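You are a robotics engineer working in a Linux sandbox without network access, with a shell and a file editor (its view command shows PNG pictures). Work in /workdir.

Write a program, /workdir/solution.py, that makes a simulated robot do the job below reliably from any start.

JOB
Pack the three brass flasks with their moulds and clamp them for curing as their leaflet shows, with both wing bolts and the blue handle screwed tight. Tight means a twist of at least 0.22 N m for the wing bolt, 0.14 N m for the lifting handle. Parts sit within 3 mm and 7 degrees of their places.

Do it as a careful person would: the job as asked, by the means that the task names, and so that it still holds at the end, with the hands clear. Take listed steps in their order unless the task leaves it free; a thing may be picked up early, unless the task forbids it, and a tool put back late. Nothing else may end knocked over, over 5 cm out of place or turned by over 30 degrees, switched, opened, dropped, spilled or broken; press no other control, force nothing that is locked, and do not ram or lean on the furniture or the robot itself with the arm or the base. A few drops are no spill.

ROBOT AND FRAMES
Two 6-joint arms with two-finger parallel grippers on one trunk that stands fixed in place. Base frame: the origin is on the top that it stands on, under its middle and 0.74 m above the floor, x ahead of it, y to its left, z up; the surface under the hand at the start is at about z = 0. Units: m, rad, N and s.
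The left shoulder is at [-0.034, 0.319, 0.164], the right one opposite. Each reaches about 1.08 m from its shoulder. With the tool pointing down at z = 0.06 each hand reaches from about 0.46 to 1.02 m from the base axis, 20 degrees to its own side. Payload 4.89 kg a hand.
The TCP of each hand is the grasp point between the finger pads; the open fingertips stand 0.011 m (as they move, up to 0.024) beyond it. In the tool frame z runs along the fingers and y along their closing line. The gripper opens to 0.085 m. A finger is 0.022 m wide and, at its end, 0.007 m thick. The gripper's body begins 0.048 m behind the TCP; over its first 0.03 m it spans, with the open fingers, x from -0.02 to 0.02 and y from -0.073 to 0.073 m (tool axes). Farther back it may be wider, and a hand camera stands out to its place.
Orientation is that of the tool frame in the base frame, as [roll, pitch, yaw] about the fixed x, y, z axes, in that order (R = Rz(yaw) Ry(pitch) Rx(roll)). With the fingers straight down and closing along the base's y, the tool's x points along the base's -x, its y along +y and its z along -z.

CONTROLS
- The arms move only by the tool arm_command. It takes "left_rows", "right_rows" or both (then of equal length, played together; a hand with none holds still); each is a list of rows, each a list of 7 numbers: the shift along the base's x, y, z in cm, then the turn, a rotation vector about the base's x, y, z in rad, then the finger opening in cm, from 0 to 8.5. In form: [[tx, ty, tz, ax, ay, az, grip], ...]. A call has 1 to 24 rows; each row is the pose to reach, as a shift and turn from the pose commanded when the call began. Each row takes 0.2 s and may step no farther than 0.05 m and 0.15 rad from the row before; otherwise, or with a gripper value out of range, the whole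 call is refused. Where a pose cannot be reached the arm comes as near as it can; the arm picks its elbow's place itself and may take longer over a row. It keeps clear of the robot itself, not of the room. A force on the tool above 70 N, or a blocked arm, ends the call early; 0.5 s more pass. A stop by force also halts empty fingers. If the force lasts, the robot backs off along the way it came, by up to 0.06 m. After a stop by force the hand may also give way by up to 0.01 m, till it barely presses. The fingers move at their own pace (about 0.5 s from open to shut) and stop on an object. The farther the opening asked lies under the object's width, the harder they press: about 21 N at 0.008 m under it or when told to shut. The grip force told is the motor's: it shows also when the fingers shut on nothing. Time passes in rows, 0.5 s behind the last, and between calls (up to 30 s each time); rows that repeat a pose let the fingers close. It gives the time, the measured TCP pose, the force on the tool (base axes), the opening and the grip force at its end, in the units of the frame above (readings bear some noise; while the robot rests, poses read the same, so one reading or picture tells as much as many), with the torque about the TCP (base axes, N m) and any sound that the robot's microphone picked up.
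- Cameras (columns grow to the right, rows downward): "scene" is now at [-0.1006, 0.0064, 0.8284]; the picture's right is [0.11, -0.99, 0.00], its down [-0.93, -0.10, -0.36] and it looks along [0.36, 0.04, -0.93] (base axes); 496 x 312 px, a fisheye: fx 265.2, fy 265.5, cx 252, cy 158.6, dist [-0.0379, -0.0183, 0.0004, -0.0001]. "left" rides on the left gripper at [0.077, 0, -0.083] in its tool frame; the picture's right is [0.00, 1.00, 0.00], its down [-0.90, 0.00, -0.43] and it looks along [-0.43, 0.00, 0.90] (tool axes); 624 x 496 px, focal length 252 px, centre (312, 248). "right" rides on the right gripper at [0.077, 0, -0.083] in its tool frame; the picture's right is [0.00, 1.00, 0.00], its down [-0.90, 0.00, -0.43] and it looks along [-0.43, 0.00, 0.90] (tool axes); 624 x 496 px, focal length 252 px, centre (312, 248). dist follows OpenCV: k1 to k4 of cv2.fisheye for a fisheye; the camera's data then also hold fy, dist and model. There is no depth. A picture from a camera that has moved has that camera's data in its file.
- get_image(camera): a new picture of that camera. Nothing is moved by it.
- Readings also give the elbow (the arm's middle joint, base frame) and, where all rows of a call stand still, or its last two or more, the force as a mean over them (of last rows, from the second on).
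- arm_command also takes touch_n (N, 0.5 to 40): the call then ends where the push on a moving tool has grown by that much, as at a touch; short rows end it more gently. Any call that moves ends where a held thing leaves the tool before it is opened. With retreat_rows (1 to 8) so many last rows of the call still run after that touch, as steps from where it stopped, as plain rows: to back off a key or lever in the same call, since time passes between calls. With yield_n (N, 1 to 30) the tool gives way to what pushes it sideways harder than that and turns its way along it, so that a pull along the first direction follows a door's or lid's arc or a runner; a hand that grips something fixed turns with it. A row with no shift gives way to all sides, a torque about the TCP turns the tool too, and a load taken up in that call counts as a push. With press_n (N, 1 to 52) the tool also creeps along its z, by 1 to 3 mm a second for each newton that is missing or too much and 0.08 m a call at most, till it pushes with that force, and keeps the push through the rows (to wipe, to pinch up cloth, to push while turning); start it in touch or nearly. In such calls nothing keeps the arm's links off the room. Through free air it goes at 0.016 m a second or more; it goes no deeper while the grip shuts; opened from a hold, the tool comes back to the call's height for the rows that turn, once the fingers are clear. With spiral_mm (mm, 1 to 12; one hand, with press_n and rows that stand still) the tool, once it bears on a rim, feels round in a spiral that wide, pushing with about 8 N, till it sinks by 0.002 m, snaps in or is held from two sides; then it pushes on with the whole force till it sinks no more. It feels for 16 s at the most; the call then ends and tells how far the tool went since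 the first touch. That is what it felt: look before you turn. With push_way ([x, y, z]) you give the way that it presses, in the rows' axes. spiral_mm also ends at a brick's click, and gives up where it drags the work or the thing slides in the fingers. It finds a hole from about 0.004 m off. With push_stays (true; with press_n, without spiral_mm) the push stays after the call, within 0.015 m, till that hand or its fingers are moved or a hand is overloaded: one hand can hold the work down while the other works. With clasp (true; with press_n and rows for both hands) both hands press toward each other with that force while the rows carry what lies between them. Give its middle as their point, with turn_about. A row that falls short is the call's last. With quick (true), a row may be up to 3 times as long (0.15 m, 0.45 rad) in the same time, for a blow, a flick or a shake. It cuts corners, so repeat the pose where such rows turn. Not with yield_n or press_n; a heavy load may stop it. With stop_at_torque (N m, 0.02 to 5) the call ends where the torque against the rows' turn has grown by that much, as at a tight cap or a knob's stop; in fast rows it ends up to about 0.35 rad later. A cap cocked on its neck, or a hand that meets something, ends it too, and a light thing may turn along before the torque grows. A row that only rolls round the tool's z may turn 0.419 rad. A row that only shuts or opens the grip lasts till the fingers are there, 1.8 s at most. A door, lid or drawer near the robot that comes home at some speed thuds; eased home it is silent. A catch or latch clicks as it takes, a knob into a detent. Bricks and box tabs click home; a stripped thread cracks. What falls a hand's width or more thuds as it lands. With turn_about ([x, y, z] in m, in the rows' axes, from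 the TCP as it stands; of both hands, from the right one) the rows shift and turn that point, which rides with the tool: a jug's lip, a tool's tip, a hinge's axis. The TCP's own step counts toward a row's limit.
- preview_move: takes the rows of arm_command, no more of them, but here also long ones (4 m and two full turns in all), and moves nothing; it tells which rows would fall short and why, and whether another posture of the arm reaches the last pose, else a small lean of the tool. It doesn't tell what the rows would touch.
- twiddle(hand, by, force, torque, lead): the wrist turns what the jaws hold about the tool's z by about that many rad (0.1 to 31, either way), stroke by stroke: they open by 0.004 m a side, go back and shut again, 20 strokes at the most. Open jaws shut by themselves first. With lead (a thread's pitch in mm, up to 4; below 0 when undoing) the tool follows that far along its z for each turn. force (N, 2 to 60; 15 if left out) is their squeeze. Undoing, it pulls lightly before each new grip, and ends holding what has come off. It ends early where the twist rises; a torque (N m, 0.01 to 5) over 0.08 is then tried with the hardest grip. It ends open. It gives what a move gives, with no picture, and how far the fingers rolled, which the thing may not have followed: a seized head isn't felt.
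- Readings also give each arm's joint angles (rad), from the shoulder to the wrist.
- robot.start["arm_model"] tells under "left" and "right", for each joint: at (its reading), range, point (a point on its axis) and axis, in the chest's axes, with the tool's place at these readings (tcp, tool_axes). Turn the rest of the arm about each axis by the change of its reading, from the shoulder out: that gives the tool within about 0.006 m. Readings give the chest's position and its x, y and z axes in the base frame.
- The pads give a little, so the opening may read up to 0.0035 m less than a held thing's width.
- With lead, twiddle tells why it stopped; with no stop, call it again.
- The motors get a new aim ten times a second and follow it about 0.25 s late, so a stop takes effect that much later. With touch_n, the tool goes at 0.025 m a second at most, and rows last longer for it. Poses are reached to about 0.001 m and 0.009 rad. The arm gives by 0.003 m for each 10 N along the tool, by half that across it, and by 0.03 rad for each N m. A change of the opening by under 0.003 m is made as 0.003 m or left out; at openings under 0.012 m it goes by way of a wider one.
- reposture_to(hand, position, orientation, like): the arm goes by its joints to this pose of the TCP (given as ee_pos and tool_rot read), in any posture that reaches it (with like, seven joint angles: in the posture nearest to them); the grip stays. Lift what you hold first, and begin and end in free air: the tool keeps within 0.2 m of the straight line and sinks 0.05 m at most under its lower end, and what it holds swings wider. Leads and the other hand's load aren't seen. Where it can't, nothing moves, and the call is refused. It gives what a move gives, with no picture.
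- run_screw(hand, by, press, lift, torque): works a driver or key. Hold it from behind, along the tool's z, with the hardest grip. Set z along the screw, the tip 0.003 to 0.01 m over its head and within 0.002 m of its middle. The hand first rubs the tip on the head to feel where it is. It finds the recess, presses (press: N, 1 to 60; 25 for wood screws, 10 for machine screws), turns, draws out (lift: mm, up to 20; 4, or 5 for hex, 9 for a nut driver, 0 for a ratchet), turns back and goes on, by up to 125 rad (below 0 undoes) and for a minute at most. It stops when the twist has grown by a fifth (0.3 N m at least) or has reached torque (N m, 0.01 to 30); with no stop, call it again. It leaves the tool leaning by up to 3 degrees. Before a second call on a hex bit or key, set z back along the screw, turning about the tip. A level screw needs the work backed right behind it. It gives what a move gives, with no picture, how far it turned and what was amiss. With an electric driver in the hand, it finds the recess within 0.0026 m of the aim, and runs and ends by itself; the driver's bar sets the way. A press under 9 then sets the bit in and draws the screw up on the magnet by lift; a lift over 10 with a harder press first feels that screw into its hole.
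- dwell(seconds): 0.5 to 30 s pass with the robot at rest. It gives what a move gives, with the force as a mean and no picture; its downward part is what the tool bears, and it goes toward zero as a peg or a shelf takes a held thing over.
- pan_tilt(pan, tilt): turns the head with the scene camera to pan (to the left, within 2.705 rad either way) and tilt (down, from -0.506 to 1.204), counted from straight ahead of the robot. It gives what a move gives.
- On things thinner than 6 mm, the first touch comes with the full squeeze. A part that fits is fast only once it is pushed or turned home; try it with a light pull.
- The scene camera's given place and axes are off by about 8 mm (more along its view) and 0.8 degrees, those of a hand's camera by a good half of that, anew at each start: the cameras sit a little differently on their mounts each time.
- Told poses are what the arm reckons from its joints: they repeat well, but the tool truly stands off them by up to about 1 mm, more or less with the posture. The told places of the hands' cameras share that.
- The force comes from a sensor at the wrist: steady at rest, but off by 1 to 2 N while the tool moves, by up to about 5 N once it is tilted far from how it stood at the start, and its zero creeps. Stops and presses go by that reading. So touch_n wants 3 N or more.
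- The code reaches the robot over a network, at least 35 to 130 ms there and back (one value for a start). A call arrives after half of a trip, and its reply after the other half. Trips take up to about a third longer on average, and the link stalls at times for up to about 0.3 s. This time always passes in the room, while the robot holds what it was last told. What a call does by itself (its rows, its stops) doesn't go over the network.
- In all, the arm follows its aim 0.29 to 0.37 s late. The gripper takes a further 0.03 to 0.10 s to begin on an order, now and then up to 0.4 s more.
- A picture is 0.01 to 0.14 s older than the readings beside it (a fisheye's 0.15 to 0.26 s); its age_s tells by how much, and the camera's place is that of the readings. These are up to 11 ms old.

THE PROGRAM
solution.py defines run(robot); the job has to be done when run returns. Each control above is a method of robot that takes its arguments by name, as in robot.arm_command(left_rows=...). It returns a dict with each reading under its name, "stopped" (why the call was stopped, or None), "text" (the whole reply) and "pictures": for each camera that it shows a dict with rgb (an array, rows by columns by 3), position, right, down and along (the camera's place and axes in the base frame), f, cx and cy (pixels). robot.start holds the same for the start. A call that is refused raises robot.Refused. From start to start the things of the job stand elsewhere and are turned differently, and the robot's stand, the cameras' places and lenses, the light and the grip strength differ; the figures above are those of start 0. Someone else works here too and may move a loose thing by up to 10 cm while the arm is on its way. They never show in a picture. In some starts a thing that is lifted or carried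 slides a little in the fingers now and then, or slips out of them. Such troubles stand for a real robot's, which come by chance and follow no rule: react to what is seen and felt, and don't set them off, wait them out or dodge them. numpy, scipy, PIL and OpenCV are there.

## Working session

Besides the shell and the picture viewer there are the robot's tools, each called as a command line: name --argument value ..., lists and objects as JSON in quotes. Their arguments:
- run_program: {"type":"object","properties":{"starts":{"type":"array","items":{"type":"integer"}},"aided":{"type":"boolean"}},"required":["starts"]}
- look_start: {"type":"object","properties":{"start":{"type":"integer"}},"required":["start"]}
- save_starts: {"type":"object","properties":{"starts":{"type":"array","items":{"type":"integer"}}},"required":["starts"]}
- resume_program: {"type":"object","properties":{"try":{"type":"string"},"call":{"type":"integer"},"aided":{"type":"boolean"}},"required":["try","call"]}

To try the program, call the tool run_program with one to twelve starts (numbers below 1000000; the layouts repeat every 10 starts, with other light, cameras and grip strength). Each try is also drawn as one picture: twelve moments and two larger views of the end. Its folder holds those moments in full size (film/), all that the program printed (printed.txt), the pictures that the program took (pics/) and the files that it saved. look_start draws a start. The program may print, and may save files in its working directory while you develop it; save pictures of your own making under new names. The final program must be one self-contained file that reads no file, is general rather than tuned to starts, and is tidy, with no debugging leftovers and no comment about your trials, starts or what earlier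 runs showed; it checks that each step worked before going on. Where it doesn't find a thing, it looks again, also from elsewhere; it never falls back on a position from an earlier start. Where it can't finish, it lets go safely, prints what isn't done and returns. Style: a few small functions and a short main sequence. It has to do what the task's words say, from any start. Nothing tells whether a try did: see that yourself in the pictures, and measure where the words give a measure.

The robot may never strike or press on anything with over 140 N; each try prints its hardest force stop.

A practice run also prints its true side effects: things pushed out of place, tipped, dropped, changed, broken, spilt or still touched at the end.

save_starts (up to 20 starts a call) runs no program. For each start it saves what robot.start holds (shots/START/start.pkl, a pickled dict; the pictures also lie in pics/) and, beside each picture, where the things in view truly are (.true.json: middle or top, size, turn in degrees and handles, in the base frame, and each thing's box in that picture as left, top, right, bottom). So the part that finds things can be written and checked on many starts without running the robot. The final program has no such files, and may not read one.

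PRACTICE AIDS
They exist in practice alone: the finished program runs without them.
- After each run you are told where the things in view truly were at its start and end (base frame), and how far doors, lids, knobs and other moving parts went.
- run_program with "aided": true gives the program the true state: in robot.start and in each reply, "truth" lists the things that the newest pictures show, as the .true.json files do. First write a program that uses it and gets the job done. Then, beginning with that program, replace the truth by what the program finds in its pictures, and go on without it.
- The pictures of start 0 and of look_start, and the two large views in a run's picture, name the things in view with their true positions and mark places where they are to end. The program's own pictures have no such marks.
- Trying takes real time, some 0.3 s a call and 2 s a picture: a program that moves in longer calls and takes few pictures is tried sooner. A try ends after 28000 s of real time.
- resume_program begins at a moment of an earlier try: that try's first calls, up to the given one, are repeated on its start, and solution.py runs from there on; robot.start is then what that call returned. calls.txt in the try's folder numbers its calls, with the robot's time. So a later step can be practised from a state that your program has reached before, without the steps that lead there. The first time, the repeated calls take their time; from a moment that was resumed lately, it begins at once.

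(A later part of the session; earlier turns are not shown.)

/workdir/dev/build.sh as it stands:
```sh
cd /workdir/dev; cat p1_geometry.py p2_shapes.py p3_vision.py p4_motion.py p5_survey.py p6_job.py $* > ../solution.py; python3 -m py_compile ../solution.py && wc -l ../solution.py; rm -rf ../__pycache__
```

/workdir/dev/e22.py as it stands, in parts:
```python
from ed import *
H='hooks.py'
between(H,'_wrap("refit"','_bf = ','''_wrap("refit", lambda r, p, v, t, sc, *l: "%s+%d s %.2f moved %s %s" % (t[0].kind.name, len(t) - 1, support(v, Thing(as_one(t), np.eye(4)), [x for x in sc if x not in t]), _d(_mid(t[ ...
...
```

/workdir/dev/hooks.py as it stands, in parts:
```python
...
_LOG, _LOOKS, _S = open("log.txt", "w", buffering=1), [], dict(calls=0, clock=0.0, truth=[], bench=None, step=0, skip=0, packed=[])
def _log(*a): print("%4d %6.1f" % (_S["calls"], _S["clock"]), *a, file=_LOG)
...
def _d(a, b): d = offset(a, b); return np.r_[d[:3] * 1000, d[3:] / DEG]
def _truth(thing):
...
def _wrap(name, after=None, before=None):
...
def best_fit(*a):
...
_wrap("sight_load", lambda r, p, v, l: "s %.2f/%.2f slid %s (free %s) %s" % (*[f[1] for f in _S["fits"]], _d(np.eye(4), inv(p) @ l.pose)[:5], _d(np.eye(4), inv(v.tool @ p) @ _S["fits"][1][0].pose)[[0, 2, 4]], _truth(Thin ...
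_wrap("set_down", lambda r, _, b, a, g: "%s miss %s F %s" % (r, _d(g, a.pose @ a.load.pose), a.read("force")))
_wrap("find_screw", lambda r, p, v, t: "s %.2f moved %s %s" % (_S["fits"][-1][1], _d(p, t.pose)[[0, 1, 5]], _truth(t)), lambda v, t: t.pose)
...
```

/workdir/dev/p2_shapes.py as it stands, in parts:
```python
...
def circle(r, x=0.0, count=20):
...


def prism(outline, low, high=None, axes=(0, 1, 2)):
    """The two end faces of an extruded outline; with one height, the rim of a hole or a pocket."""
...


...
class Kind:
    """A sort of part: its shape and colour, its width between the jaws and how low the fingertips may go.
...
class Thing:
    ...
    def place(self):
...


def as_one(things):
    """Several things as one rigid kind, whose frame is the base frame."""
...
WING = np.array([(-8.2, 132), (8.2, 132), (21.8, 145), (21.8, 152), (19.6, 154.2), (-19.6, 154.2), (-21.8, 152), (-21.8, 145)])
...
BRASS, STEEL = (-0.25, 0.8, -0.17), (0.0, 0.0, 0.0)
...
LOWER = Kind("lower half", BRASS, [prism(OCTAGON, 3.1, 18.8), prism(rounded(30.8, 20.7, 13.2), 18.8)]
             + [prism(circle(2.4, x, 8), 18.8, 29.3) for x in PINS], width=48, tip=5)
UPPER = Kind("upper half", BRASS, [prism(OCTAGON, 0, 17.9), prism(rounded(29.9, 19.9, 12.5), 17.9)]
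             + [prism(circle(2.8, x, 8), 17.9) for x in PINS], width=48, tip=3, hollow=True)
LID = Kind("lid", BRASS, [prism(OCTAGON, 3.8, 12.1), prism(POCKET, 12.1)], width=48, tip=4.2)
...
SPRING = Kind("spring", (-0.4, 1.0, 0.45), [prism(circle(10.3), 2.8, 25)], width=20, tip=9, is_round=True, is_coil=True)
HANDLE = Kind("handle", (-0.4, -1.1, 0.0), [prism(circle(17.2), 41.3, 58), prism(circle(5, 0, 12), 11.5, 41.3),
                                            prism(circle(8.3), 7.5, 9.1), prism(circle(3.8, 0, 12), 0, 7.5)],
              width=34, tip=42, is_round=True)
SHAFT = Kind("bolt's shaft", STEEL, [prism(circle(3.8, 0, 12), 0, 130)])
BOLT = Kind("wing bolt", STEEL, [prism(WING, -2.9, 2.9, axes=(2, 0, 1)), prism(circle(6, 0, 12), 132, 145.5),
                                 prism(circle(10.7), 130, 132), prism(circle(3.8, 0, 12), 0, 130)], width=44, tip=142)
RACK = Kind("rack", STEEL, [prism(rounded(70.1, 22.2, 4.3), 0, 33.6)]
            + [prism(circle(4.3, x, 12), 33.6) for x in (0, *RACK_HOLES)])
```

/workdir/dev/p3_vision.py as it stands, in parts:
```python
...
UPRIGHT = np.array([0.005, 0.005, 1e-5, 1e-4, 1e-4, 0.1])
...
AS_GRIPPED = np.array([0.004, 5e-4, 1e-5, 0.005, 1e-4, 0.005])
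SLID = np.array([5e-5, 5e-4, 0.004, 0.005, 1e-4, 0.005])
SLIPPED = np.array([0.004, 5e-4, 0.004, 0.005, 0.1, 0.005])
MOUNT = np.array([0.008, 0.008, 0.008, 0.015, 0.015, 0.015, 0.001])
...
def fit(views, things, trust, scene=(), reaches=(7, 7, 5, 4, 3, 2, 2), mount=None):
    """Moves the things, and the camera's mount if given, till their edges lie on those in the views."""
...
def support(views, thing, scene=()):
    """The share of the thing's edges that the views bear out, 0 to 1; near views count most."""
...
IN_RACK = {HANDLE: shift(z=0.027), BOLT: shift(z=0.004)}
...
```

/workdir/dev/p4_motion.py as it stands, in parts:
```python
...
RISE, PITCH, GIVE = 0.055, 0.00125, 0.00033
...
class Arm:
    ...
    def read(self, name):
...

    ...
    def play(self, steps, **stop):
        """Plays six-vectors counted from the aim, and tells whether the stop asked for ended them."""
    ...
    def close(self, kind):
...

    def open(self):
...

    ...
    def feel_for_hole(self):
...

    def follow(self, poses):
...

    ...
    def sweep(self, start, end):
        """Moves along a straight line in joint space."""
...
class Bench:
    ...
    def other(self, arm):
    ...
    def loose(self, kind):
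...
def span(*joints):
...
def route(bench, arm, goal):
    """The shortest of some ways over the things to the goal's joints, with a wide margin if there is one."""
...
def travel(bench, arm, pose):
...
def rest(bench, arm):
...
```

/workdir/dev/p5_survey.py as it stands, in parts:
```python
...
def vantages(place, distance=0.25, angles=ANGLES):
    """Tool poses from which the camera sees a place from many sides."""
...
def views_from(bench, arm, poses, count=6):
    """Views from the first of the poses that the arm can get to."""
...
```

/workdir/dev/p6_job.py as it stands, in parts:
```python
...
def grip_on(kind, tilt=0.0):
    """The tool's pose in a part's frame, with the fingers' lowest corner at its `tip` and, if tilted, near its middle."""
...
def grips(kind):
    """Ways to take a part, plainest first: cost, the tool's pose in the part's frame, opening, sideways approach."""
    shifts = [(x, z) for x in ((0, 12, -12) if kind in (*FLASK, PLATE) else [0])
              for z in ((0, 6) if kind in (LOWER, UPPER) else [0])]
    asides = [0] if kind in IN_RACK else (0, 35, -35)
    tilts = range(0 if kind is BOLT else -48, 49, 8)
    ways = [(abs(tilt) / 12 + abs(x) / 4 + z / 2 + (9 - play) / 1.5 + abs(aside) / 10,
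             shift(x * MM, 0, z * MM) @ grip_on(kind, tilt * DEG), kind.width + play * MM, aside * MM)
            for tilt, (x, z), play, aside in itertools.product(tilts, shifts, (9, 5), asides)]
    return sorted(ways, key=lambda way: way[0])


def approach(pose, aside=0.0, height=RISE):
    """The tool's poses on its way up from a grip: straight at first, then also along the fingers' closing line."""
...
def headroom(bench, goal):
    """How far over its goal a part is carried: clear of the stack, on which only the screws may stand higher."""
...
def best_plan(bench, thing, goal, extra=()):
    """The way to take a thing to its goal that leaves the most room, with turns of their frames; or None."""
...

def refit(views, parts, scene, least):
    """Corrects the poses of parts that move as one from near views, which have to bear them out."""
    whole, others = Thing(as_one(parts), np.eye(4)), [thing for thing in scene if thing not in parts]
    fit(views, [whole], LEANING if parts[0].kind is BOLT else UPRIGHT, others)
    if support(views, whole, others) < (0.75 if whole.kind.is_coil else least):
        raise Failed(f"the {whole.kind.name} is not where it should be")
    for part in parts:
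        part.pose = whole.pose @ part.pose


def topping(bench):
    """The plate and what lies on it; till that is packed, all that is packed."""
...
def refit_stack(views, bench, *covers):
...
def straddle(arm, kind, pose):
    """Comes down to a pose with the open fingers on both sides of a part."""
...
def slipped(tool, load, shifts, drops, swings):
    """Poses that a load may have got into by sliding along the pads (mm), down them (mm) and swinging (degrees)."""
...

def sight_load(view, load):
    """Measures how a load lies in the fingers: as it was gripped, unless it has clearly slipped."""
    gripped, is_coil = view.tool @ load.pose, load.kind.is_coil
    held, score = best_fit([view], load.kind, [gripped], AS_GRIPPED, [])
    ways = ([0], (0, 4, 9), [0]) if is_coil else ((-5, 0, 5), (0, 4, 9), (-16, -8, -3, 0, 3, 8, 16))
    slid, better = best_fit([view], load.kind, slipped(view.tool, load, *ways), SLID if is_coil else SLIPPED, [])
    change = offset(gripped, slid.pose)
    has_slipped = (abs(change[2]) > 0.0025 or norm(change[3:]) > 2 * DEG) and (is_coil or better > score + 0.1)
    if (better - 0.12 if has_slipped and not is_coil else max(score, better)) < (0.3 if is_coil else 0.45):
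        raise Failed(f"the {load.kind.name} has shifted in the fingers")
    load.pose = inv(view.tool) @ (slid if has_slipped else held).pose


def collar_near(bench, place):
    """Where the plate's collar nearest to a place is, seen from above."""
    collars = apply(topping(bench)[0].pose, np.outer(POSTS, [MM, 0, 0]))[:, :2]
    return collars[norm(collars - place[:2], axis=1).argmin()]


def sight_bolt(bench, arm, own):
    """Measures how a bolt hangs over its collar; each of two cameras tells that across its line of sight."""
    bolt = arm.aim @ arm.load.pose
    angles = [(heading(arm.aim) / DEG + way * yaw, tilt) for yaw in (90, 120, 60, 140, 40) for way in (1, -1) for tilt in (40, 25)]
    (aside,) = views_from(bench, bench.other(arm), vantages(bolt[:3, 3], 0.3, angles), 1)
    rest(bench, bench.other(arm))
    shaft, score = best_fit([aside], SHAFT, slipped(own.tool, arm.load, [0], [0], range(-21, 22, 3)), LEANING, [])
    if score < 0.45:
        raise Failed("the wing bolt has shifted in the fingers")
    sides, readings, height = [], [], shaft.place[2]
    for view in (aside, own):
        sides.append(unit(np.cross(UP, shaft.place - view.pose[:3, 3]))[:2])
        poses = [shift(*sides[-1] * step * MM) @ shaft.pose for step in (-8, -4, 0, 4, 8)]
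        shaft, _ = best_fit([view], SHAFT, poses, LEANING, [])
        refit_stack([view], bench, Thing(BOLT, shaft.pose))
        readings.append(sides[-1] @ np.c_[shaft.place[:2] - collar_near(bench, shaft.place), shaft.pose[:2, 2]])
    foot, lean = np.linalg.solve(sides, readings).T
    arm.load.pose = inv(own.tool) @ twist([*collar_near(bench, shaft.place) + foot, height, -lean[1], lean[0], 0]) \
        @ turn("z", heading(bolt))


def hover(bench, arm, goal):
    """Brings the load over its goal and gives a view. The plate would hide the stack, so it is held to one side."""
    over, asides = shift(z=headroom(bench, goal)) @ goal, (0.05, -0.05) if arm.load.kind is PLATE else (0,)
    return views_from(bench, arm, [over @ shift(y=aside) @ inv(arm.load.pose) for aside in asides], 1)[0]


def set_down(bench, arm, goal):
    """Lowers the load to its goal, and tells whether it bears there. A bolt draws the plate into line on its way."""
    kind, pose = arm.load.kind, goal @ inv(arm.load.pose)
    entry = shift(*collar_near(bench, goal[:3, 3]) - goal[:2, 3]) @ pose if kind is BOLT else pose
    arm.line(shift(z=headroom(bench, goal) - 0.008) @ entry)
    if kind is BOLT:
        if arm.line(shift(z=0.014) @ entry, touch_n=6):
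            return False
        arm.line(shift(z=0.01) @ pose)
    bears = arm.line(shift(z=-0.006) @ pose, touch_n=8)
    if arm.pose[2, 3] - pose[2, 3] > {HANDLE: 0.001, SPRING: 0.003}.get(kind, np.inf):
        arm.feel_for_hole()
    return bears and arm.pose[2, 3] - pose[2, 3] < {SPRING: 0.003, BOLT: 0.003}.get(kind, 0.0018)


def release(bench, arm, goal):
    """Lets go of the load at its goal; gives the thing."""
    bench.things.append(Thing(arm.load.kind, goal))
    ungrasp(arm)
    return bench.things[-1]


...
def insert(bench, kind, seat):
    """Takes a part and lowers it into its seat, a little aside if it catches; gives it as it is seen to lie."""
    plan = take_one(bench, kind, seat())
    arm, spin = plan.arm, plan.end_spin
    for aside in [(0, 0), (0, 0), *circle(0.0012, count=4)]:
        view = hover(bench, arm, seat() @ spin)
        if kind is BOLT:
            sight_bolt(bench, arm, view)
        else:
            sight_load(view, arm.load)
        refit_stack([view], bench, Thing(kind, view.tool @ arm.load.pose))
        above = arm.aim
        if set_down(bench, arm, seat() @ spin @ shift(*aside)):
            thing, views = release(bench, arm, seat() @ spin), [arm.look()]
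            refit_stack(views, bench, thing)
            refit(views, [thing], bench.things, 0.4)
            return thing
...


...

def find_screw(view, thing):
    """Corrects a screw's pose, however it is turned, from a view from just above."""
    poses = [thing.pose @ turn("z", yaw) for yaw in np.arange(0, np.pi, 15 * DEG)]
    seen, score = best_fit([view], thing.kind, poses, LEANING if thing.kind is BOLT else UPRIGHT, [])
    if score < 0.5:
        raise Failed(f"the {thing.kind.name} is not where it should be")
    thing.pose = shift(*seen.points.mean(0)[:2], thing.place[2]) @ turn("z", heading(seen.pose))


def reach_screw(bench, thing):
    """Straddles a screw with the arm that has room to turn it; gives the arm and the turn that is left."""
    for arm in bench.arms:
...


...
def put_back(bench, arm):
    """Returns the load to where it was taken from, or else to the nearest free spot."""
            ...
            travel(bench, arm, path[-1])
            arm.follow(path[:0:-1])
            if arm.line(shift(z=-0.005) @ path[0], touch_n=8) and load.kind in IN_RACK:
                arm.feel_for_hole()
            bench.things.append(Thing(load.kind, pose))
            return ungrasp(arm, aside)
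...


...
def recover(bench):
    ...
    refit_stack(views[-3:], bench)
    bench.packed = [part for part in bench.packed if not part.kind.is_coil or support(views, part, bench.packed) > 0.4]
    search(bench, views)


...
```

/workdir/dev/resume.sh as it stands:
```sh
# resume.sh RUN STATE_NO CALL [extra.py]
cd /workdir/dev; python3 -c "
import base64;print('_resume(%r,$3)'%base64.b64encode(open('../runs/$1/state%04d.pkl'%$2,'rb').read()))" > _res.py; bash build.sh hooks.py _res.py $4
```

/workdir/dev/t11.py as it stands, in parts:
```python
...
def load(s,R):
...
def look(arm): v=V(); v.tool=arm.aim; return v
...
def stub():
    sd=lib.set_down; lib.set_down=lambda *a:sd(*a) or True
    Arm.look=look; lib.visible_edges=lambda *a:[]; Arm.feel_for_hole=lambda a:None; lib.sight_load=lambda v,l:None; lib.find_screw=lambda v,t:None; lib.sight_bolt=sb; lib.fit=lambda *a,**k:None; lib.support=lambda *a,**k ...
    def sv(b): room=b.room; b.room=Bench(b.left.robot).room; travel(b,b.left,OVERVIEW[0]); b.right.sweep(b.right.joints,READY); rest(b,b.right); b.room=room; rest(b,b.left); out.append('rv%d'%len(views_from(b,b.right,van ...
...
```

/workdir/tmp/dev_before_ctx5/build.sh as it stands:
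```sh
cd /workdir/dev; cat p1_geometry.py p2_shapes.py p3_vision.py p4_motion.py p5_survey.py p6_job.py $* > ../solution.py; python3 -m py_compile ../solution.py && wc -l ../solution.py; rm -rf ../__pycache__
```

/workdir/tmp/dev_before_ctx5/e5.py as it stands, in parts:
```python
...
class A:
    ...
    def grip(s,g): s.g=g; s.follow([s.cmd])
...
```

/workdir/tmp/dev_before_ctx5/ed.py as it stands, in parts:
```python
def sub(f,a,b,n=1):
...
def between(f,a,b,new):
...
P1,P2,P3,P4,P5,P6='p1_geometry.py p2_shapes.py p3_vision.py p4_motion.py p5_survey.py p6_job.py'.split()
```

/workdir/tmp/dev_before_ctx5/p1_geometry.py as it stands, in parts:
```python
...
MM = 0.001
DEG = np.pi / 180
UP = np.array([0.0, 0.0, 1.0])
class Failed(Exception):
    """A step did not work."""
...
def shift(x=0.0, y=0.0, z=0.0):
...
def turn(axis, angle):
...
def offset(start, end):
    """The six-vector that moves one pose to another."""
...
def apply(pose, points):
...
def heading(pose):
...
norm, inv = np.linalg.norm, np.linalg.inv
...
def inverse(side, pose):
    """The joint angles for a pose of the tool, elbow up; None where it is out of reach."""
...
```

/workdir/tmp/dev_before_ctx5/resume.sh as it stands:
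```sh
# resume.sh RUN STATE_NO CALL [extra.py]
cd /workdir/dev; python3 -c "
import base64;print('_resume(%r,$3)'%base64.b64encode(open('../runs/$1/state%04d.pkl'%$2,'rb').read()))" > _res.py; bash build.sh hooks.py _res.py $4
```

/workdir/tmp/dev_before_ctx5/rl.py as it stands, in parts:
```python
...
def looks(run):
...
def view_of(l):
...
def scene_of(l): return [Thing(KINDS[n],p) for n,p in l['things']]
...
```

View /workdir/tmp/v.png

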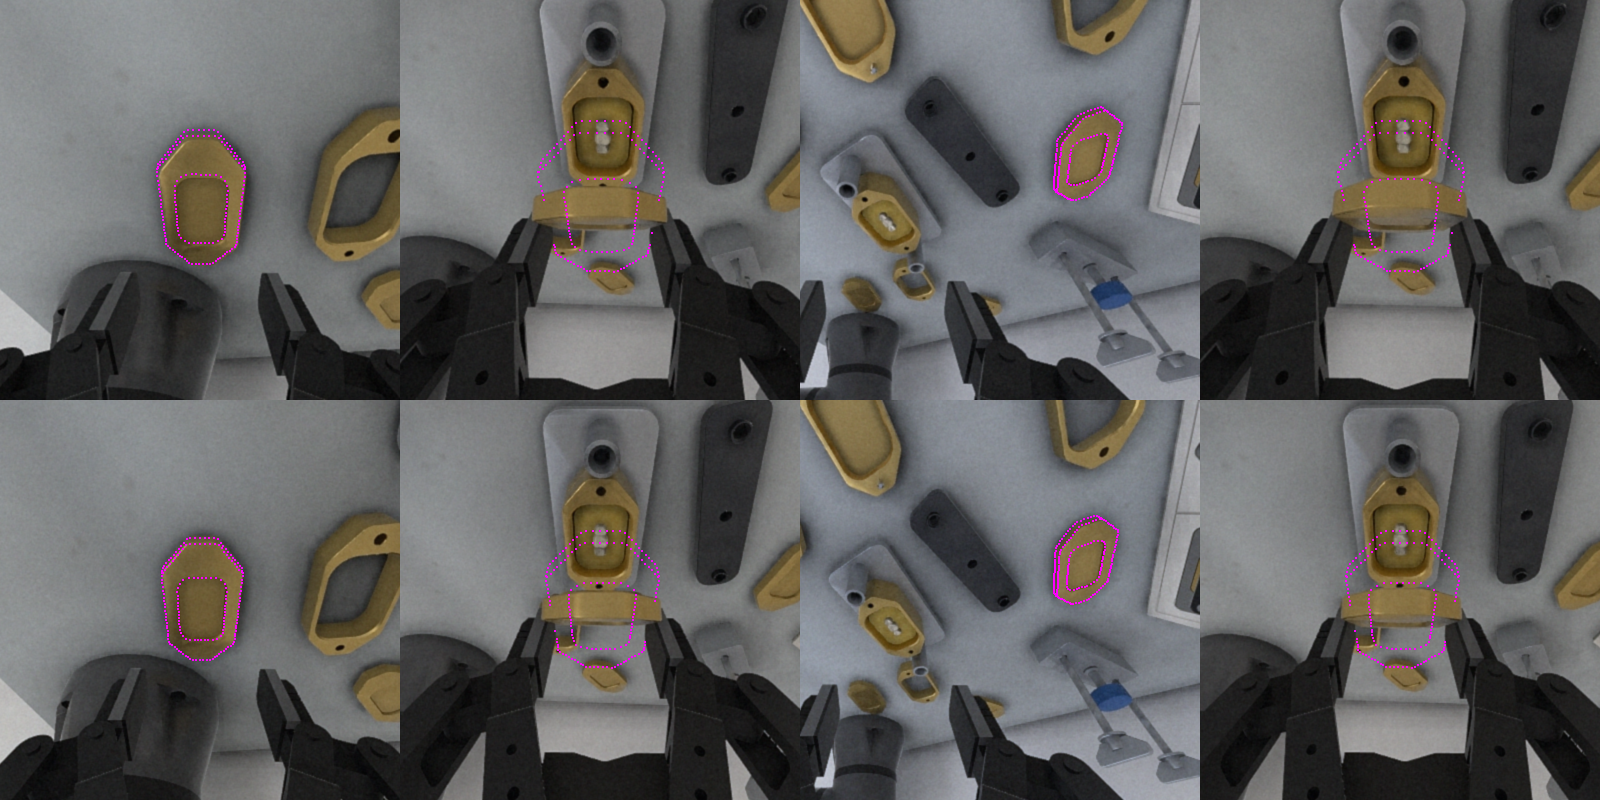

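```bash
cd /workdir/dev; cat > t53.py <<'EOF'
from t49 import *
import re
HEAD=Kind("head", STEEL, [prism(WING, -2.9, 2.9, axes=(2, 0, 1)), prism(circle(6, 0, 12), 132, 145.5), prism(circle(10.7), 130, 132)])
for run in sorted(glob.glob('../runs/028*')):
    run=os.path.basename(run); L=looks(run); out=[]
    for line in open(f'../runs/{run}/log.txt'):
        if 'find_screw' in line and 'wing bolt' in line:
            c=int(line.split()[0]); l=L[c]; v=view_of(l); sc=scene_of(l)
            t=min((t for t in sc if t.kind is BOLT),key=lambda t:norm((apply(t.pose,UP*.14)-l['tool'][:3,3])[:2]))
            top=shift(*apply(t.pose,UP*.14)[:2],t.place[2])
            h,s=best_fit([v],HEAD,[top@turn('z',y) for y in np.arange(0,np.pi,15*DEG)],UPRIGHT,[])
            T=[x for x in l['truth'] if 'bolt' in x['name'] and norm(np.array(x['centre'])[:2]-h.place[:2])<.02]
            out.append('%d %s s %.2f mv %s %s'%(c,'F' if 'FAILED' in line else line.split(' s ')[1][:4],s,((h.place-top[:3,3])*1000)[:2].round(1),'' if not T else 'err %s yaw %.0f'%(((h.place-T[0]['centre'])[:2]*1000).round(1),(heading(h.pose)/DEG-T[0]['yaw']+45)%90-45)))
    print(run[4:],' | '.join(out))
print()
for run in ('028_start16','028_start19','028_start18','028_start17','028_start13'):
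    L=looks(run); ks=sorted(L)
    for line in open(f'../runs/{run}/log.txt'):
        if ' recognise 9' in line:
            c=int(line.split()[0]); vs=[L[k] for k in ks if k<=c][-9:]; sc=scene_of(vs[-1]); pk=[sc[k] for k in vs[-1]['packed']]; V=[view_of(x) for x in vs]
            sp=[t for t in pk if t.kind is SPRING]
            if sp: print(run,c,['%.2f/%.2f'%(support(V,t,pk),support(V[-3:],t,pk)) for t in sp],[ (t.place*1000).round() for t in pk if t.kind is BOLT])
EOF
time python3 t53.py; grep -B3 -A12 "== recover" ../runs/028_start17/log.txt | cut -c1-220 | head -60
```

```text
start11 428 0.61 s 0.67 mv [-0.1  0.3]  | 536 0.63 s 0.70 mv [-0.3  0.3]  | 628 0.60 s 0.64 mv [0.4 0.2] 
start12 409 0.59 s 0.68 mv [ 0.3 -0.3]  | 519 0.65 s 0.71 mv [-0.1  0.3]  | 610 0.63 s 0.65 mv [ 0.1 -0.2] 
start13 463 0.57 s 0.63 mv [-0.1 -0.3]  | 570 0.63 s 0.72 mv [0.6 0.1]  | 663 0.59 s 0.64 mv [ 0.2 -0.5] 
start14 
start15 512 0.61 s 0.69 mv [ 0.1 -0.1]  | 624 0.72 s 0.74 mv [-0.3  0.2]  | 718 0.67 s 0.68 mv [-0.7  0.5] 
start16 472 0.51 s 0.57 mv [-1.5 -1. ]  | 581 0.68 s 0.73 mv [-0.1  0.4]  | 684 F s 0.51 mv [-0.6  0.4]  | 726 F s 0.51 mv [-0.7  1.4]  | 749 F s 0.50 mv [-0.8  1.4]  | 773 F s 0.52 mv [-0.9  1.3]  | 796 0.52 s 0.53 mv [-0.8  1.3] 
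start17 531 0.57 s 0.60 mv [-1.2 -0.6]  | 641 0.54 s 0.60 mv [-0.   0.1]  | 732 0.53 s 0.51 mv [-1.2 -0.1] 
start18 
start19 421 F s 0.53 mv [-1.  -0.2]  | 444 F s 0.54 mv [-1.1 -0.7]  | 467 F s 0.55 mv [-1.  -0.5]  | 490 F s 0.55 mv [-0.9 -0.5]  | 513 F s 0.54 mv [-0.8 -0.6]  | 537 F s 0.54 mv [-1.2 -0.5] 
start20 473 0.52 s 0.58 mv [-1.6  0.6]  | 583 0.55 s 0.57 mv [-0.4  0.5]  | 679 0.58 s 0.57 mv [-0.1  0.6] 
start5 711 0.63 s 0.66 mv [-0.2 -0.3]  | 820 0.64 s 0.68 mv [-0.2  0.6]  | 912 0.61 s 0.62 mv [-0.2  0.3] 
start8 458 0.53 s 0.59 mv [-1.  -0.4]  | 570 0.63 s 0.65 mv [0.5 0.1]  | 667 0.59 s 0.65 mv [0.2 0.2] 

028_start16 704 ['0.63/0.64', '0.19/0.18'] [array([ 274., -304.,   51.]), array([ 296., -421.,   50.])]
028_start16 724 ['0.61/0.66'] [array([ 274., -304.,   51.]), array([ 296., -421.,   50.])]
028_start16 746 ['0.58/0.62', '0.65/0.68'] [array([ 274., -304.,   51.]), array([ 296., -421.,   50.])]
028_start16 770 ['0.63/0.65', '0.65/0.64'] [array([ 274., -304.,   51.]), array([ 296., -421.,   50.])]
028_start16 793 ['0.61/0.64', '0.66/0.66'] [array([ 274., -304.,   51.]), array([ 296., -421.,   50.])]
028_start19 442 ['0.54/0.72', '0.67/0.68'] [array([273., -90.,  58.]), array([ 254., -214.,   58.])]
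028_start19 465 ['0.45/0.53', '0.50/0.51'] [array([273., -90.,  58.]), array([ 254., -214.,   58.])]
028_start19 488 ['0.42/0.47', '0.46/0.45'] [array([273., -90.,  58.]), array([ 254., -214.,   58.])]
028_start19 511 ['0.44/0.55', '0.49/0.50'] [array([273., -90.,  58.]), array([ 254., -214.,   58.])]
028_start19 535 ['0.42/0.47', '0.49/0.52'] [array([273., -90.,  58.]), array([ 254., -214.,   58.])]
028_start19 558 ['0.43/0.49', '0.50/0.50'] [array([273., -90.,  58.]), array([ 254., -214.,   58.])]
028_start19 579 ['0.50/0.53'] [array([273., -90.,  58.]), array([ 254., -214.,   58.])]
028_start19 599 ['0.51/0.54'] [array([273., -90.,  58.]), array([ 254., -214.,   58.])]
028_start19 619 ['0.54/0.54'] [array([273., -90.,  58.]), array([ 254., -214.,   58.])]
028_start19 640 ['0.47/0.51'] [array([273., -90.,  58.]), array([ 254., -214.,   58.])]
028_start19 661 ['0.46/0.50'] [array([273., -90.,  58.]), array([ 254., -214.,   58.])]
028_start19 681 ['0.52/0.50'] [array([273., -90.,  58.]), array([ 254., -214.,   58.])]
028_start19 703 ['0.52/0.50'] [array([273., -90.,  58.]), array([ 254., -214.,   58.])]
028_start18 464 ['0.63/0.71', '0.59/0.66'] []
028_start18 528 ['0.74/0.74', '0.62/0.66'] []
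028_start18 595 ['0.77/0.79', '0.67/0.74'] []
028_start18 659 ['0.67/0.76', '0.65/0.71'] []
028_start18 727 ['0.67/0.78', '0.67/0.73'] []
028_start17 328 ['0.42/0.40'] []
028_start17 464 ['0.45/0.52', '0.71/0.67'] []
028_start13 409 ['0.67/0.76', '0.84/0.85'] []
 200  350.1 == lid
 205  386.7 draw_out left left from [ 212.1 -466.1   33.3] to [ 257.2 -440.1   33.3]
 205  386.7 insert  lid  FAILED the lid had to be slid out of a cramped place
 205  386.7 == recover
 226  419.8 refit 0.3 base+11 s 0.50 moved [-0.  -0.  -0.1] err [0.4 0.9 0.2] yaw -0.4 tilt 0
 226  419.8 recognise 9 views, missing []
 226  419.8 recover [('handl', [430.0, -399.0, 27.0], 0)]
 226  419.8 == lid
 228  430.0 refit 0.5 lid+0 s 0.77 moved [-0.4 -0.2 -0. ] err [0.4 1.1 0.1] yaw 0.2 tilt 0
 232  436.9 take lid left cost 2.2 tilt 24 aside 0 w 0.0481 g 31.2
 234  440.3 sight_load lid s 0.75/0.76 slid [-0.8  0.2 -0.   0.  -0. ] (free [-1.  -0.1 -0. ]) err [ 0.1  0.2 -0.2] yaw 0.5 tilt 0
 234  440.3 refit 0.3 base+11 s 0.50 moved [0.2 0.4 0.3] err [0.6 1.3 0.2] yaw -0.1 tilt 0
 236  445.0 set_down left True miss [ 0.1 -0.8  0.  -0.2  0.   0. ] F [ 0.6  0.7 -2.8]
 239  447.5 refit 0.3 base+11 s 0.45 moved [ 0.1 -0.2 -0.1] err [0.7 1.  0.2] yaw -0.2 tilt 0
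 239  447.5 refit 0.4 lid+0 s 0.63 moved [ 0.4 -0.1 -0.3] err [0.7 0.  0.2] yaw -0.4 tilt 0
 239  447.5 insert lid on seat [  0.2   0.2 179.8] on base [  0.    0.1 179.8]
--
 306  620.3 refit 0.3 pressure plate+1 s 0.69 moved [-0.3 -0.8 -0.1] err [-0.3  0.7 -0.8] yaw 0.4 tilt 0
 306  620.3 refit    0.4 FAILED the spring is not where it should be
 306  620.3 insert  spring  FAILED the spring is not where it should be
 306  620.3 == recover
 328  652.1 refit 0.3 pressure plate+1 s 0.55 moved [ 0.4  0.5 -0. ] err [ 0.1  1.2 -0.8] yaw 0.5 tilt 0
 328  652.1 recognise 9 views, missing []
 328  652.1 recover [('handl', [430.0, -399.0, 27.0], 0), ('sprin', [293.0, -93.0, 155.0], 2)]
 328  652.1 == handle
 331  660.6 refit 0.5 handle+0 s 0.85 moved [-0.9  0.4 -1.9] 
 335  667.5 take handle left cost 6.8 tilt 8 aside 0 w 0.0336 g 30.5
 338  672.0 sight_load handle s 0.70/0.72 slid [-0.3  0.6  0.   0.  -0. ] (free [-0.1  0.1 -0.3]) 
 338  672.0 refit 0.3 pressure plate+2 s 0.63 moved [-0.2 -0.7  0.4] err [-0.2  0.5 -0.8] yaw 0.9 tilt 0
 340  676.5 set_down left True miss [-0.  -0.5  0.4  0.1 -0.  -0.2] F [1.1 0.2 1.1]
 343  679.0 refit 0.3 pressure plate+2 s 0.61 moved [ 0.1  0.3 -0.1] err [-0.1  0.8 -0.8] yaw 0.8 tilt 0
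 343  679.0 refit 0.4 handle+0 s 0.74 moved [-0.3 -0.5  2.3] 
 343  679.0 insert handle on seat [-0.4 -0.8 32.4] on base [   2.2    0.5 -153.4]
--
 443  820.3    play failed: the wing bolt is not between the fingers miss [ 0.1 -0.1 -4.2 -0.1 -0.   0. ] F [ 1.1  0.7 -0.2] at [ 418.7 -349.1  218.9] q [0.98, 0.93, 0.54, 1.5, 1.57, -0.44] 
 443  820.3 take  wing bolt  FAILED the wing bolt is not between the fingers
 443  820.3 insert  wing bolt  FAILED the wing bolt is not between the fingers
 443  820.3 == recover
 464  852.5 refit 0.3 pressure plate+3 s 0.52 moved [-0.1  0.2  0.1] err [ 0.7  0.1 -0.8] yaw 0.1 tilt 0
 464  852.5 recognise 9 views, missing []
 464  852.5 recover []
 464  852.5 tighten handle 0.22 
 464  852.5 == square up
 470  864.2 refit 0.3 base+0 s 0.52 moved [0.1 0.3 0.1] err [0.3 1.1 0.2] yaw -0.5 tilt 0
 470  864.2 refit 0.3 pressure plate+3 s 0.50 moved [ 0.2 -0.  -0.1] err [ 0.9  0.1 -0.8] yaw 0.0 tilt 0
 471  864.2 square_up pressure plate handle base 297,-155 26:1,0/-1 39:1,0/0 51:1,1/0 69:1,0/-1 82:1,-1/-1 94:1,0/-1 112:2,1/-1 125:2,1/-2 137:2,0/-2 151:0,0/-1
 471  864.2 == wing bolt
 473  867.5 refit 0.5 wing bolt+0 s 0.51 moved [-0.7  1.1 -0.7] err [-0.1  0.6 -0.1] yaw 3.8 tilt 3
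 477  874.5 take wing bolt left cost 0.3 tilt -0 aside 0 w 0.0439 g 30.7
 487  900.6 refit 0.3 pressure plate+3 s 0.72 moved [-1.1 -1.7 -0.3] err [-0.2 -1.6 -0.8] yaw -0.3 tilt 0
real	0m12.711s
user	0m10.955s
sys	0m0.490s
```

```bash
cd /workdir/dev; cat > e23.py <<'EOF'
from ed import *
between(P2,'SHAFT = Kind(','RACK = Kind(','''ROD = [prism(circle(3.8, 0, 12), 0, 130)]
HEAD = [prism(WING, -2.9, 2.9, axes=(2, 0, 1)), prism(circle(6, 0, 12), 132, 145.5), prism(circle(10.7), 130, 132)]
BOLT = Kind("wing bolt", STEEL, HEAD + ROD, width=44, tip=142)
BOLT_HEAD, BOLT_SHAFT = Kind("bolt's head", STEEL, HEAD), Kind("bolt's shaft", STEEL, ROD)
''')
sub(P3,'SLIPPED = np','SWUNG = np.array([0.004, 5e-4, 1e-5, 0.005, 0.1, 0.005])\nSLIPPED = np')
sub(P6,'''for z in ((0, 6) if kind in (LOWER, UPPER) else [0])]''','''for z in {LOWER: (0, 6), UPPER: (0, 6), BOLT: [-6]}.get(kind, [0])]''')
sub(P6,'''abs(x) / 4 + z / 2 +''','''abs(x) / 4 + abs(z) / 2 +''')
between(P6,'def sight_load','def collar_near','''def slid_down(view, kind, pose):
    """The pose to which a load has clearly slid down between the fingers; else the pose given."""
    slid, _ = best_fit([view], kind, [shift(z=-z * MM) @ pose for z in (0, 3, 6, 9)], SLID, [])
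    drop = pose[2, 3] - slid.place[2]
    return shift(z=-drop) @ pose if drop > LEAST_SLIP else pose


def sight_spring(view, load):
    spring, score = best_fit([view], SPRING, [slid_down(view, SPRING, view.tool @ load.pose)], AS_GRIPPED, [])
    if score < 0.3:
        raise Failed("the spring has shifted in the fingers")
    load.pose = inv(view.tool) @ spring.pose


def sight_load(view, load):
    """Measures how a load lies in the fingers: as it was gripped, unless it has clearly slipped."""
    gripped = view.tool @ load.pose
    held, score = best_fit([view], load.kind, [gripped], AS_GRIPPED, [])
    slips = slipped(view.tool, load, (-5, 0, 5), (0, 4, 9), (-16, -8, -3, 0, 3, 8, 16))
    slid, better = best_fit([view], load.kind, slips, SLIPPED, [])
    change = offset(gripped, slid.pose)
    has_slipped = better > score + 0.1 and (abs(change[2]) > LEAST_SLIP or norm(change[3:]) > 2 * DEG)
    if max(score, better) < (0.57 if has_slipped else 0.45):
        raise Failed(f"the {load.kind.name} has shifted in the fingers")
    load.pose = inv(view.tool) @ (slid if has_slipped else held).pose


''')
between(P6,'def sight_bolt','def hover','''def sight_bolt(bench, arm, own):
    """Measures how a bolt hangs. The other camera sees its swing from the side; the plate ties the two views together."""
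    bolt = own.tool @ arm.load.pose
    angles = [(heading(arm.aim) / DEG + way * yaw, tilt) for yaw in (90, 120, 60, 140, 40) for way in (1, -1) for tilt in (40, 25)]
    (aside,) = views_from(bench, bench.other(arm), vantages(bolt[:3, 3], 0.3, angles), 1)
    rest(bench, bench.other(arm))
    refit_stack([own], bench, Thing(BOLT, bolt))
    plate, _ = best_fit([aside], as_one(topping(bench)), [np.eye(4)], UPRIGHT, [])
    aside.told = inv(plate.pose) @ aside.told
    shaft, score = best_fit([aside], BOLT_SHAFT, slipped(own.tool, arm.load, [0], [0], range(-21, 22, 3)), SWUNG, [])
    if score < 0.45:
        raise Failed("the wing bolt has shifted in the fingers")
    fit([own, aside], [shaft], SWUNG, reaches=(3, 3, 2, 2))
    arm.load.pose = inv(own.tool) @ slid_down(own, BOLT_HEAD, shaft.pose)


''')
between(P6,'def set_down','def release','''def lower(arm, pose):
    """Lowers the load till it bears, feeling for the hole if it has one; gives by how much it stays over the pose."""
    bears = arm.line(shift(z=-0.006) @ pose, touch_n=8)
    if arm.pose[2, 3] - pose[2, 3] > ON_RIM.get(arm.load.kind, np.inf):
        arm.feel_for_hole()
    return arm.pose[2, 3] - pose[2, 3] if bears else np.inf


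def has_taken_hold(arm, weight):
    """Tells by a light pull whether a screw that seems to stand too high is in its thread all the same."""
    pull = np.array([0, 0, 0.005, 0, 0, 0])
    arm.play([pull] * 3)
    is_fast = arm.read("force")[2] < weight - 1.5
    arm.play([-pull])
    return is_fast


def set_down(bench, arm, goal):
    """Lowers the load to its goal, and tells whether it bears there. A bolt draws the plate into line on its way."""
    kind, pose = arm.load.kind, goal @ inv(arm.load.pose)
    entry = shift(*collar_near(bench, goal[:3, 3]) - goal[:2, 3]) @ pose if kind is BOLT else pose
    arm.line(shift(z=headroom(bench, goal) - 0.008) @ entry)
    weight = arm.read("force")[2]
    if kind is BOLT:
        if arm.line(shift(z=0.014) @ entry, touch_n=6):
            return False
        arm.line(shift(z=0.01) @ pose)
    height = lower(arm, pose)
    return height < SEATED.get(kind, 0.0018) or kind in IN_RACK and height < 0.012 and has_taken_hold(arm, weight)


''')
sub(P6,'''def refit(views, parts''','''# The least slide in the fingers that the camera tells for sure.
LEAST_SLIP = 0.0019
# How far over its seat a part that goes into a hole is taken to stand on the rim, and how far it may stay over it.
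ON_RIM, SEATED = {HANDLE: 0.001, SPRING: 0.003, BOLT: 0.003}, {SPRING: 0.003, BOLT: 0.003}


def refit(views, parts''')
sub(P6,'''            sight_load(view, arm.load)
''','''            (sight_spring if kind is SPRING else sight_load)(view, arm.load)
''')
between(P6,'def find_screw','def reach_screw','''def find_screw(view, thing):
    """Corrects the pose of a screw's head, however it is turned, from a view from just above."""
    head = BOLT_HEAD if thing.kind is BOLT else thing.kind
    upright = shift(*apply(thing.pose, thing.kind.tip * UP)[:2], thing.place[2])
    seen, score = best_fit([view], head, [upright @ turn("z", yaw) for yaw in np.arange(0, np.pi, 15 * DEG)], UPRIGHT, [])
    if score < 0.35:
        raise Failed(f"the {thing.kind.name} is not where it should be")
    thing.pose = seen.pose


''')
sub(P6,'''            arm.follow(path[:0:-1])
            if arm.line(shift(z=-0.005) @ path[0], touch_n=8) and load.kind in IN_RACK:
                arm.feel_for_hole()
''','''            if aside:
                arm.follow(path[:0:-1])
            lower(arm, path[0])
''')
sub(P6,'''    bench.packed = [part for part in bench.packed if not part.kind.is_coil or support(views, part, bench.packed) > 0.4]
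''','''    for spring in [part for part in bench.packed if part.kind is SPRING]:
        seen, score = best_fit(views[-3:], SPRING, [spring.pose], UPRIGHT, [part for part in bench.packed if part is not spring])
        if score < 0.4 or norm(seen.place - spring.place) > 0.005:
            bench.packed.remove(spring)
''')
sub('hooks.py','''_wrap("set_down"''','''_wrap("sight_spring", lambda r, p, v, l: "s %.2f/%.2f slid %s %s" % (*[f[1] for f in _S["fits"]], _d(np.eye(4), inv(p) @ l.pose)[:5], _truth(Thing(l.kind, v.tool @ l.pose))), lambda v, l: l.pose)
_wrap("has_taken_hold", lambda r, _, a, w: "%s" % r)
_wrap("set_down"''')
sub('t11.py','lib.sight_load=lambda v,l:None;','lib.sight_load=lib.sight_spring=lambda v,l:None;')
EOF
python3 e23.py; cat t10.py | head -20; cat par.sh; ls lib.py; cat > x1.py <<'EOF'
def _lid(b):
    T = [t for t in _S["truth"] if "lid" in t["name"]]
    return sorted([(round(t["centre"][2] * 1000), t["tilt"], t["yaw"]) for t in T])[-1]
def persist(b):
    for dx, dz, tilt in ((0, 0, 16), (3, 0, 16), (6, 0, 16), (0, -2, 16), (0, 0, 24)):
        lid = min(b.loose(LID), key=lambda t: norm(t.place[:2] - [.136, -.303]))
        goal = b.packed[-1].pose @ shift(z=.015)
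        plan = best_plan(b, lid, goal)
        _log("plan", plan.grip[:3, 3] * 1000, np.arcsin(-plan.grip[0, 2]) / DEG)
        plan = plan._replace(grip=shift(dx * MM, 0, dz * MM) @ grip_on(LID, tilt * DEG))
        arm, lid.pose = plan.arm, lid.pose @ plan.spin
        arm.opening = plan.opening
        travel(b, arm, approach(lid.pose @ plan.grip)[-1])
        refit([arm.look()], [lid], b.things, 0.5)
        straddle(arm, LID, lid.pose @ plan.grip)
        arm.close(LID); b.things.remove(lid)
        arm.load, arm.source = Thing(LID, inv(plan.grip)), (lid.pose, 0)
        arm.look(); _log(dx, dz, tilt, "closed", _lid(b), arm.read("force"))
        arm.follow(approach(arm.aim, 0, RISE)); arm.look(); _log("lifted", _lid(b))
        goalq = inverse(arm.side, shift(z=headroom(b, goal)) @ goal @ plan.end_spin @ plan.grip)
        for leg in itertools.pairwise(route(b, arm, goalq)):
            if span(*leg):
                for half in itertools.pairwise(np.linspace(*leg, 4)):
                    arm.sweep(*half); arm.look(); _log("leg", _lid(b), arm.aim[:3, 3] * 1000, heading(arm.aim) / DEG)
        put_back(b, arm)
EOF
ls ../runs/028_start5/state00*; sed -n 76,80p ../runs/028_start5/calls.txt | cut -c1-100
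```

```text
from t9 import *
def why(sp,q,h):
    if q is None: print('unreachable'); return
    tool,links=forward(sp.side,q); hand=carried(tool,h); own=np.vstack([hand,links])
    H=np.maximum(sp.solids[...,:3]@own[:,:3].T+sp.solids[...,3:],0); g=np.hypot(H[:,:20].max(1),H[:,20:].max(1))/own[:,3]
    i,j=np.unravel_index(g.argmin(),g.shape); a=apart(own,sp.spheres)/own[:,3]; c=apart(hand,np.vstack([sp.pedestal,links[:20]]))/hand[:,3]
    k=a.argmin(); print('solid',i,'sphere',j,'of',len(hand),own[j],'%.2f'%g.min(),'| spheres %.2f'%a.min(),own[k],sp.spheres[(cdist(own[k:k+1,:3],sp.spheres[:,:3])-sp.spheres[:,3]).argmin()],'| self %.2f'%c.min())
if __name__=='__main__':
    b=Bench(Fake(0)); travel(b,b.left,OVERVIEW[0]); sp=Space(b,b.right); h=b.right.hand
    for f in np.linspace(0,1,5): why(sp,READY*(1-f)+f*REST['right'],h)
export OMP_NUM_THREADS=1 OPENBLAS_NUM_THREADS=1; cd /workdir/dev; (timeout 560 python3 $1 ${2:-0 1 2 3 4} > ../tmp/o1.txt 2>&1 & timeout 560 python3 $1 ${3:-5 6 7 8 9} > ../tmp/o2.txt 2>&1; wait); cat ../tmp/o1.txt ../tmp/o2.txt
lib.py
../runs/028_start5/state0038.pkl
../runs/028_start5/state0052.pkl
../runs/028_start5/state0065.pkl
../runs/028_start5/state0079.pkl
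../runs/028_start5/state0089.pkl
76 154.6 s arm_command
77 155.7 s arm_command
78 157.1 s arm_command
79 157.2 s get_image
80 163.3 s arm_command
```

```bash
cd /workdir/dev; sed -i 's/def lower(arm, pose)/def bear_down(arm, pose)/; s/height = lower(arm, pose)/height = bear_down(arm, pose)/; s/            lower(arm, path\[0\])/            bear_down(arm, path[0])/' p6_job.py; ls -la lib.py; cat lib.py | head -5; bash resume.sh 028_start5 79 78 x1.py
```

```text
-rw-r--r-- 1 agent agent 1556 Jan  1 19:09 lib.py
import sys,pickle,json,time,os
sys.path.insert(0,'/workdir')
from dev.tools import gain,grid
for _f in os.environ.get('PARTS','p1_geometry p2_shapes p3_vision').split(): exec(compile(open(f'/workdir/dev/{_f}.py').read(),_f,'exec'))
np.set_printoptions(precision=4,suppress=True,linewidth=200)
1578 ../solution.py
```

resume_program --try "028_start5" --call 78 --aided true

```text
start 5: the program ran to its end; ended at 244 s after 80 calls; force stops 0; side effects: none; picture: runs/029_start5/film.png
truly, at the start (base frame, m): flask clamp base middle [0.265, -0.161, 0.031], turned -86.0 degrees; lower flask half middle [0.207, -0.016, 0.015], turned -77.0 degrees; bridge mould middle [0.313, 0.092, 0.013], turned -88.0 degrees; upper flask half middle [0.23, -0.306, 0.009], turned -92.0 degrees; flask lid middle [0.136, -0.303, 0.006], turned -98.0 degrees; lower flask half middle [0.32, -0.007, 0.015], turned -90.0 degrees; bridge mould middle [0.388, 0.135, 0.013], turned -91.0 degrees; upper flask half middle [0.319, -0.31, 0.009], turned -104.0 degrees; flask lid middle [0.295, -0.427, 0.006], turned -57.0 degrees; lower flask half middle [0.393, 0.005, 0.015], turned -99.0 degrees; bridge mould middle [0.127, -0.008, 0.013], turned -118.0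 degrees; upper flask half middle [0.466, -0.072, 0.009], turned -86.0 degrees; flask lid middle [0.457, -0.212, 0.006], turned -98.0 degrees; pressure plate middle [0.361, -0.15, 0.01], turned -74.0 degrees; clamp spring middle [0.472, 0.028, 0.013], turned -88.0 degrees; clamp spring middle [0.467, 0.128, 0.013], turned -101.0 degrees
truly, at the end (base frame, m): flask clamp base middle [0.265, -0.161, 0.031], turned -86.0 degrees; lower flask half middle [0.207, -0.016, 0.015], turned -77.0 degrees; upper flask half middle [0.23, -0.306, 0.009], turned -92.0 degrees; flask lid middle [0.134, -0.294, 0.006], turned -107.0 degrees; lower flask half middle [0.32, -0.007, 0.015], turned -90.0 degrees; flask lid middle [0.295, -0.427, 0.006], turned -57.0 degrees; bridge mould middle [0.127, -0.008, 0.013], turned -118.0 degrees; flask lid middle [0.457, -0.212, 0.006], turned -98.0 degrees; pressure plate middle [0.361, -0.15, 0.01], turned -74.0 degrees; wing bolt middle [0.42, -0.317, 0.081], turned 33.0 degrees; wing bolt middle [0.478, -0.404, 0.081], turned 33.0 degrees; lifting handle middle [0.45, -0.359, 0.056], turned -56.0 degrees; bolt rack middle [0.45, -0.359, 0.017], turned -56.0 degrees
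Stopped: the lid is not where it should be. Not in place: pressure plate, handle, blue mould, pink mould, lid, lower half, upper half, lid, lower half, upper half, lid, spring, spring, wing bolt, wing bolt. In place but not tight: nothing.
```

```bash
cd /workdir/runs; cat 029_start5/log.txt | cut -c1-200
```

```text
  78    0.0 plan [-1.6  0.  27.9] 16.0
  81  164.7 refit 0.5 lid+0 s 0.79 moved [ 1.2 -2.1  0.7] err [-0.1 -1.   0. ] yaw -0.4 tilt 0
  85  170.1 0 0 16 closed (6, 0, -57.0) [0.  1.5 0.4]
  87  171.8 lifted (63, 33, -98.0)
  89  173.4 leg (74, 33, -98.0) [ 147.8 -307.    94. ] 81.78184773312276
  91  174.6 leg (85, 33, -98.0) [ 159.3 -308.8  105.6] 81.78185911822686
  93  175.7 leg (98, 33, -98.0) [ 170.6 -310.   117.5] 81.78223575968661
  95  177.1 leg (103, 33, -94.0) [ 210.  -263.8  123.5] 85.58383489488001
  97  178.5 leg (106, 33, -90.0) [ 241.6 -214.4  126.9] 89.45454118863186
  99  179.8 leg (108, 33, -86.0) [ 265.8 -163.4  127.9] 93.25687107924337
 104  189.4 put_back left 
 104  189.4 plan [-1.6  0.  27.9] 16.0
 106  190.9 refit 0.5 lid+0 s 0.82 moved [0.7 0.4 0.2] err [ 0.7 -0.6  0. ] yaw -0.1 tilt 0
 110  196.2 3 0 16 closed (6, 0, -57.0) [0.6 0.9 0.6]
 112  198.0 lifted (63, 29, -98.0)
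 114  199.5 leg (74, 28, -98.0) [ 148.1 -303.8   94.6] 81.59608109055998
 116  200.7 leg (86, 28, -98.0) [ 159.6 -305.5  106.4] 81.59608562088619
 118  201.9 leg (97, 28, -98.0) [ 171.3 -306.7  118.3] 81.59640378512212
 120  203.2 leg (103, 28, -94.0) [ 210.2 -260.5  124. ] 85.43320228745846
 122  204.6 leg (106, 28, -90.0) [ 241.6 -211.3  127.2] 89.2703656778489
 124  206.0 leg (108, 28, -86.0) [ 265.5 -160.5  128. ] 93.24542657548763
 129  215.7 put_back left 
 129  215.7 plan [-1.6  0.  27.9] 16.0
 131  217.1 refit 0.5 lid+0 s 0.83 moved [ 0.9  0.4 -0.1] err [-0.4 -1.2  0. ] yaw -0.2 tilt 0
 135  222.4 6 0 16 closed (6, 0, -57.0) [-0.8  1.1  0.4]
 137  224.2 lifted (60, 14, -98.0)
 139  225.9 leg (72, 14, -98.0) [ 150.3 -299.1   93.2] 82.02468521504885
 141  227.1 leg (83, 14, -98.0) [ 161.9 -300.9  104.9] 82.02468957605231
 143  228.2 leg (94, 14, -98.0) [ 173.4 -302.   116.7] 82.02501323298615
 145  229.6 leg (101, 14, -94.0) [ 211.5 -256.2  123. ] 85.73912749772694
 147  231.0 leg (105, 14, -90.0) [ 242.3 -207.7  126.8] 89.45259340854928
 149  232.3 leg (106, 14, -86.0) [ 265.3 -157.4  128. ] 93.24545713294869
 154  240.4 put_back left 
 154  240.4 plan [-1.6  0.  27.9] 16.0
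 156  242.1 refit    0.5 FAILED the lid is not where it should be
 158  243.9 end
```

```bash
cd /workdir/dev; grep -l "take lid left cost 16.4" ../runs/028*/log.txt; grep -h -B2 "take lid left cost 16.4" ../runs/028*/log.txt | cut -c1-200;  cat > x1.py <<'EOF'
def _lid(b):
    T = [t for t in _S["truth"] if "lid" in t["name"] and norm(np.array(t["centre"][:2]) - [.136, -.303]) < .05]
    return [((np.array(t["centre"]) * 1000).round().tolist(), t["tilt"], t["yaw"]) for t in T]
def persist(b):
    for away in (0, 0.012):
        lid = min(b.loose(LID), key=lambda t: norm(t.place[:2] - [.136, -.303]))
        goal = b.packed[-1].pose @ shift(z=.015)
        plan = best_plan(b, lid, goal)
        arm, lid.pose = plan.arm, lid.pose @ plan.spin
        arm.opening = plan.opening
        travel(b, arm, approach(lid.pose @ plan.grip)[-1])
        refit([arm.look()], [lid], b.things, 0.5)
        straddle(arm, LID, lid.pose @ plan.grip)
        arm.close(LID); b.things.remove(lid)
        arm.load, arm.source = Thing(LID, inv(plan.grip)), (lid.pose, 0)
        arm.look(); _log(away, "closed", _lid(b), arm.read("force"))
        arm.line(shift(away * .7, away * .7, .002) @ arm.aim)
        for k in range(7):
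            arm.line(shift(z=.008) @ arm.aim); arm.look(); _log("lifted", _lid(b), arm.read("force"))
        put_back(b, arm)
EOF
bash resume.sh 028_start5 79 78 x1.py
```

```text
../runs/028_start20/log.txt
 142  302.7 == lid
 145  310.4 refit 0.5 lid+0 s 0.72 moved [ 0.1  0.7 -0.3] err [ 1.1 -0.5  0.1] yaw 0.0 tilt 0
 149  317.5 take lid left cost 16.4 tilt 16 aside 0 w 0.0481 g 26.5
1573 ../solution.py
```

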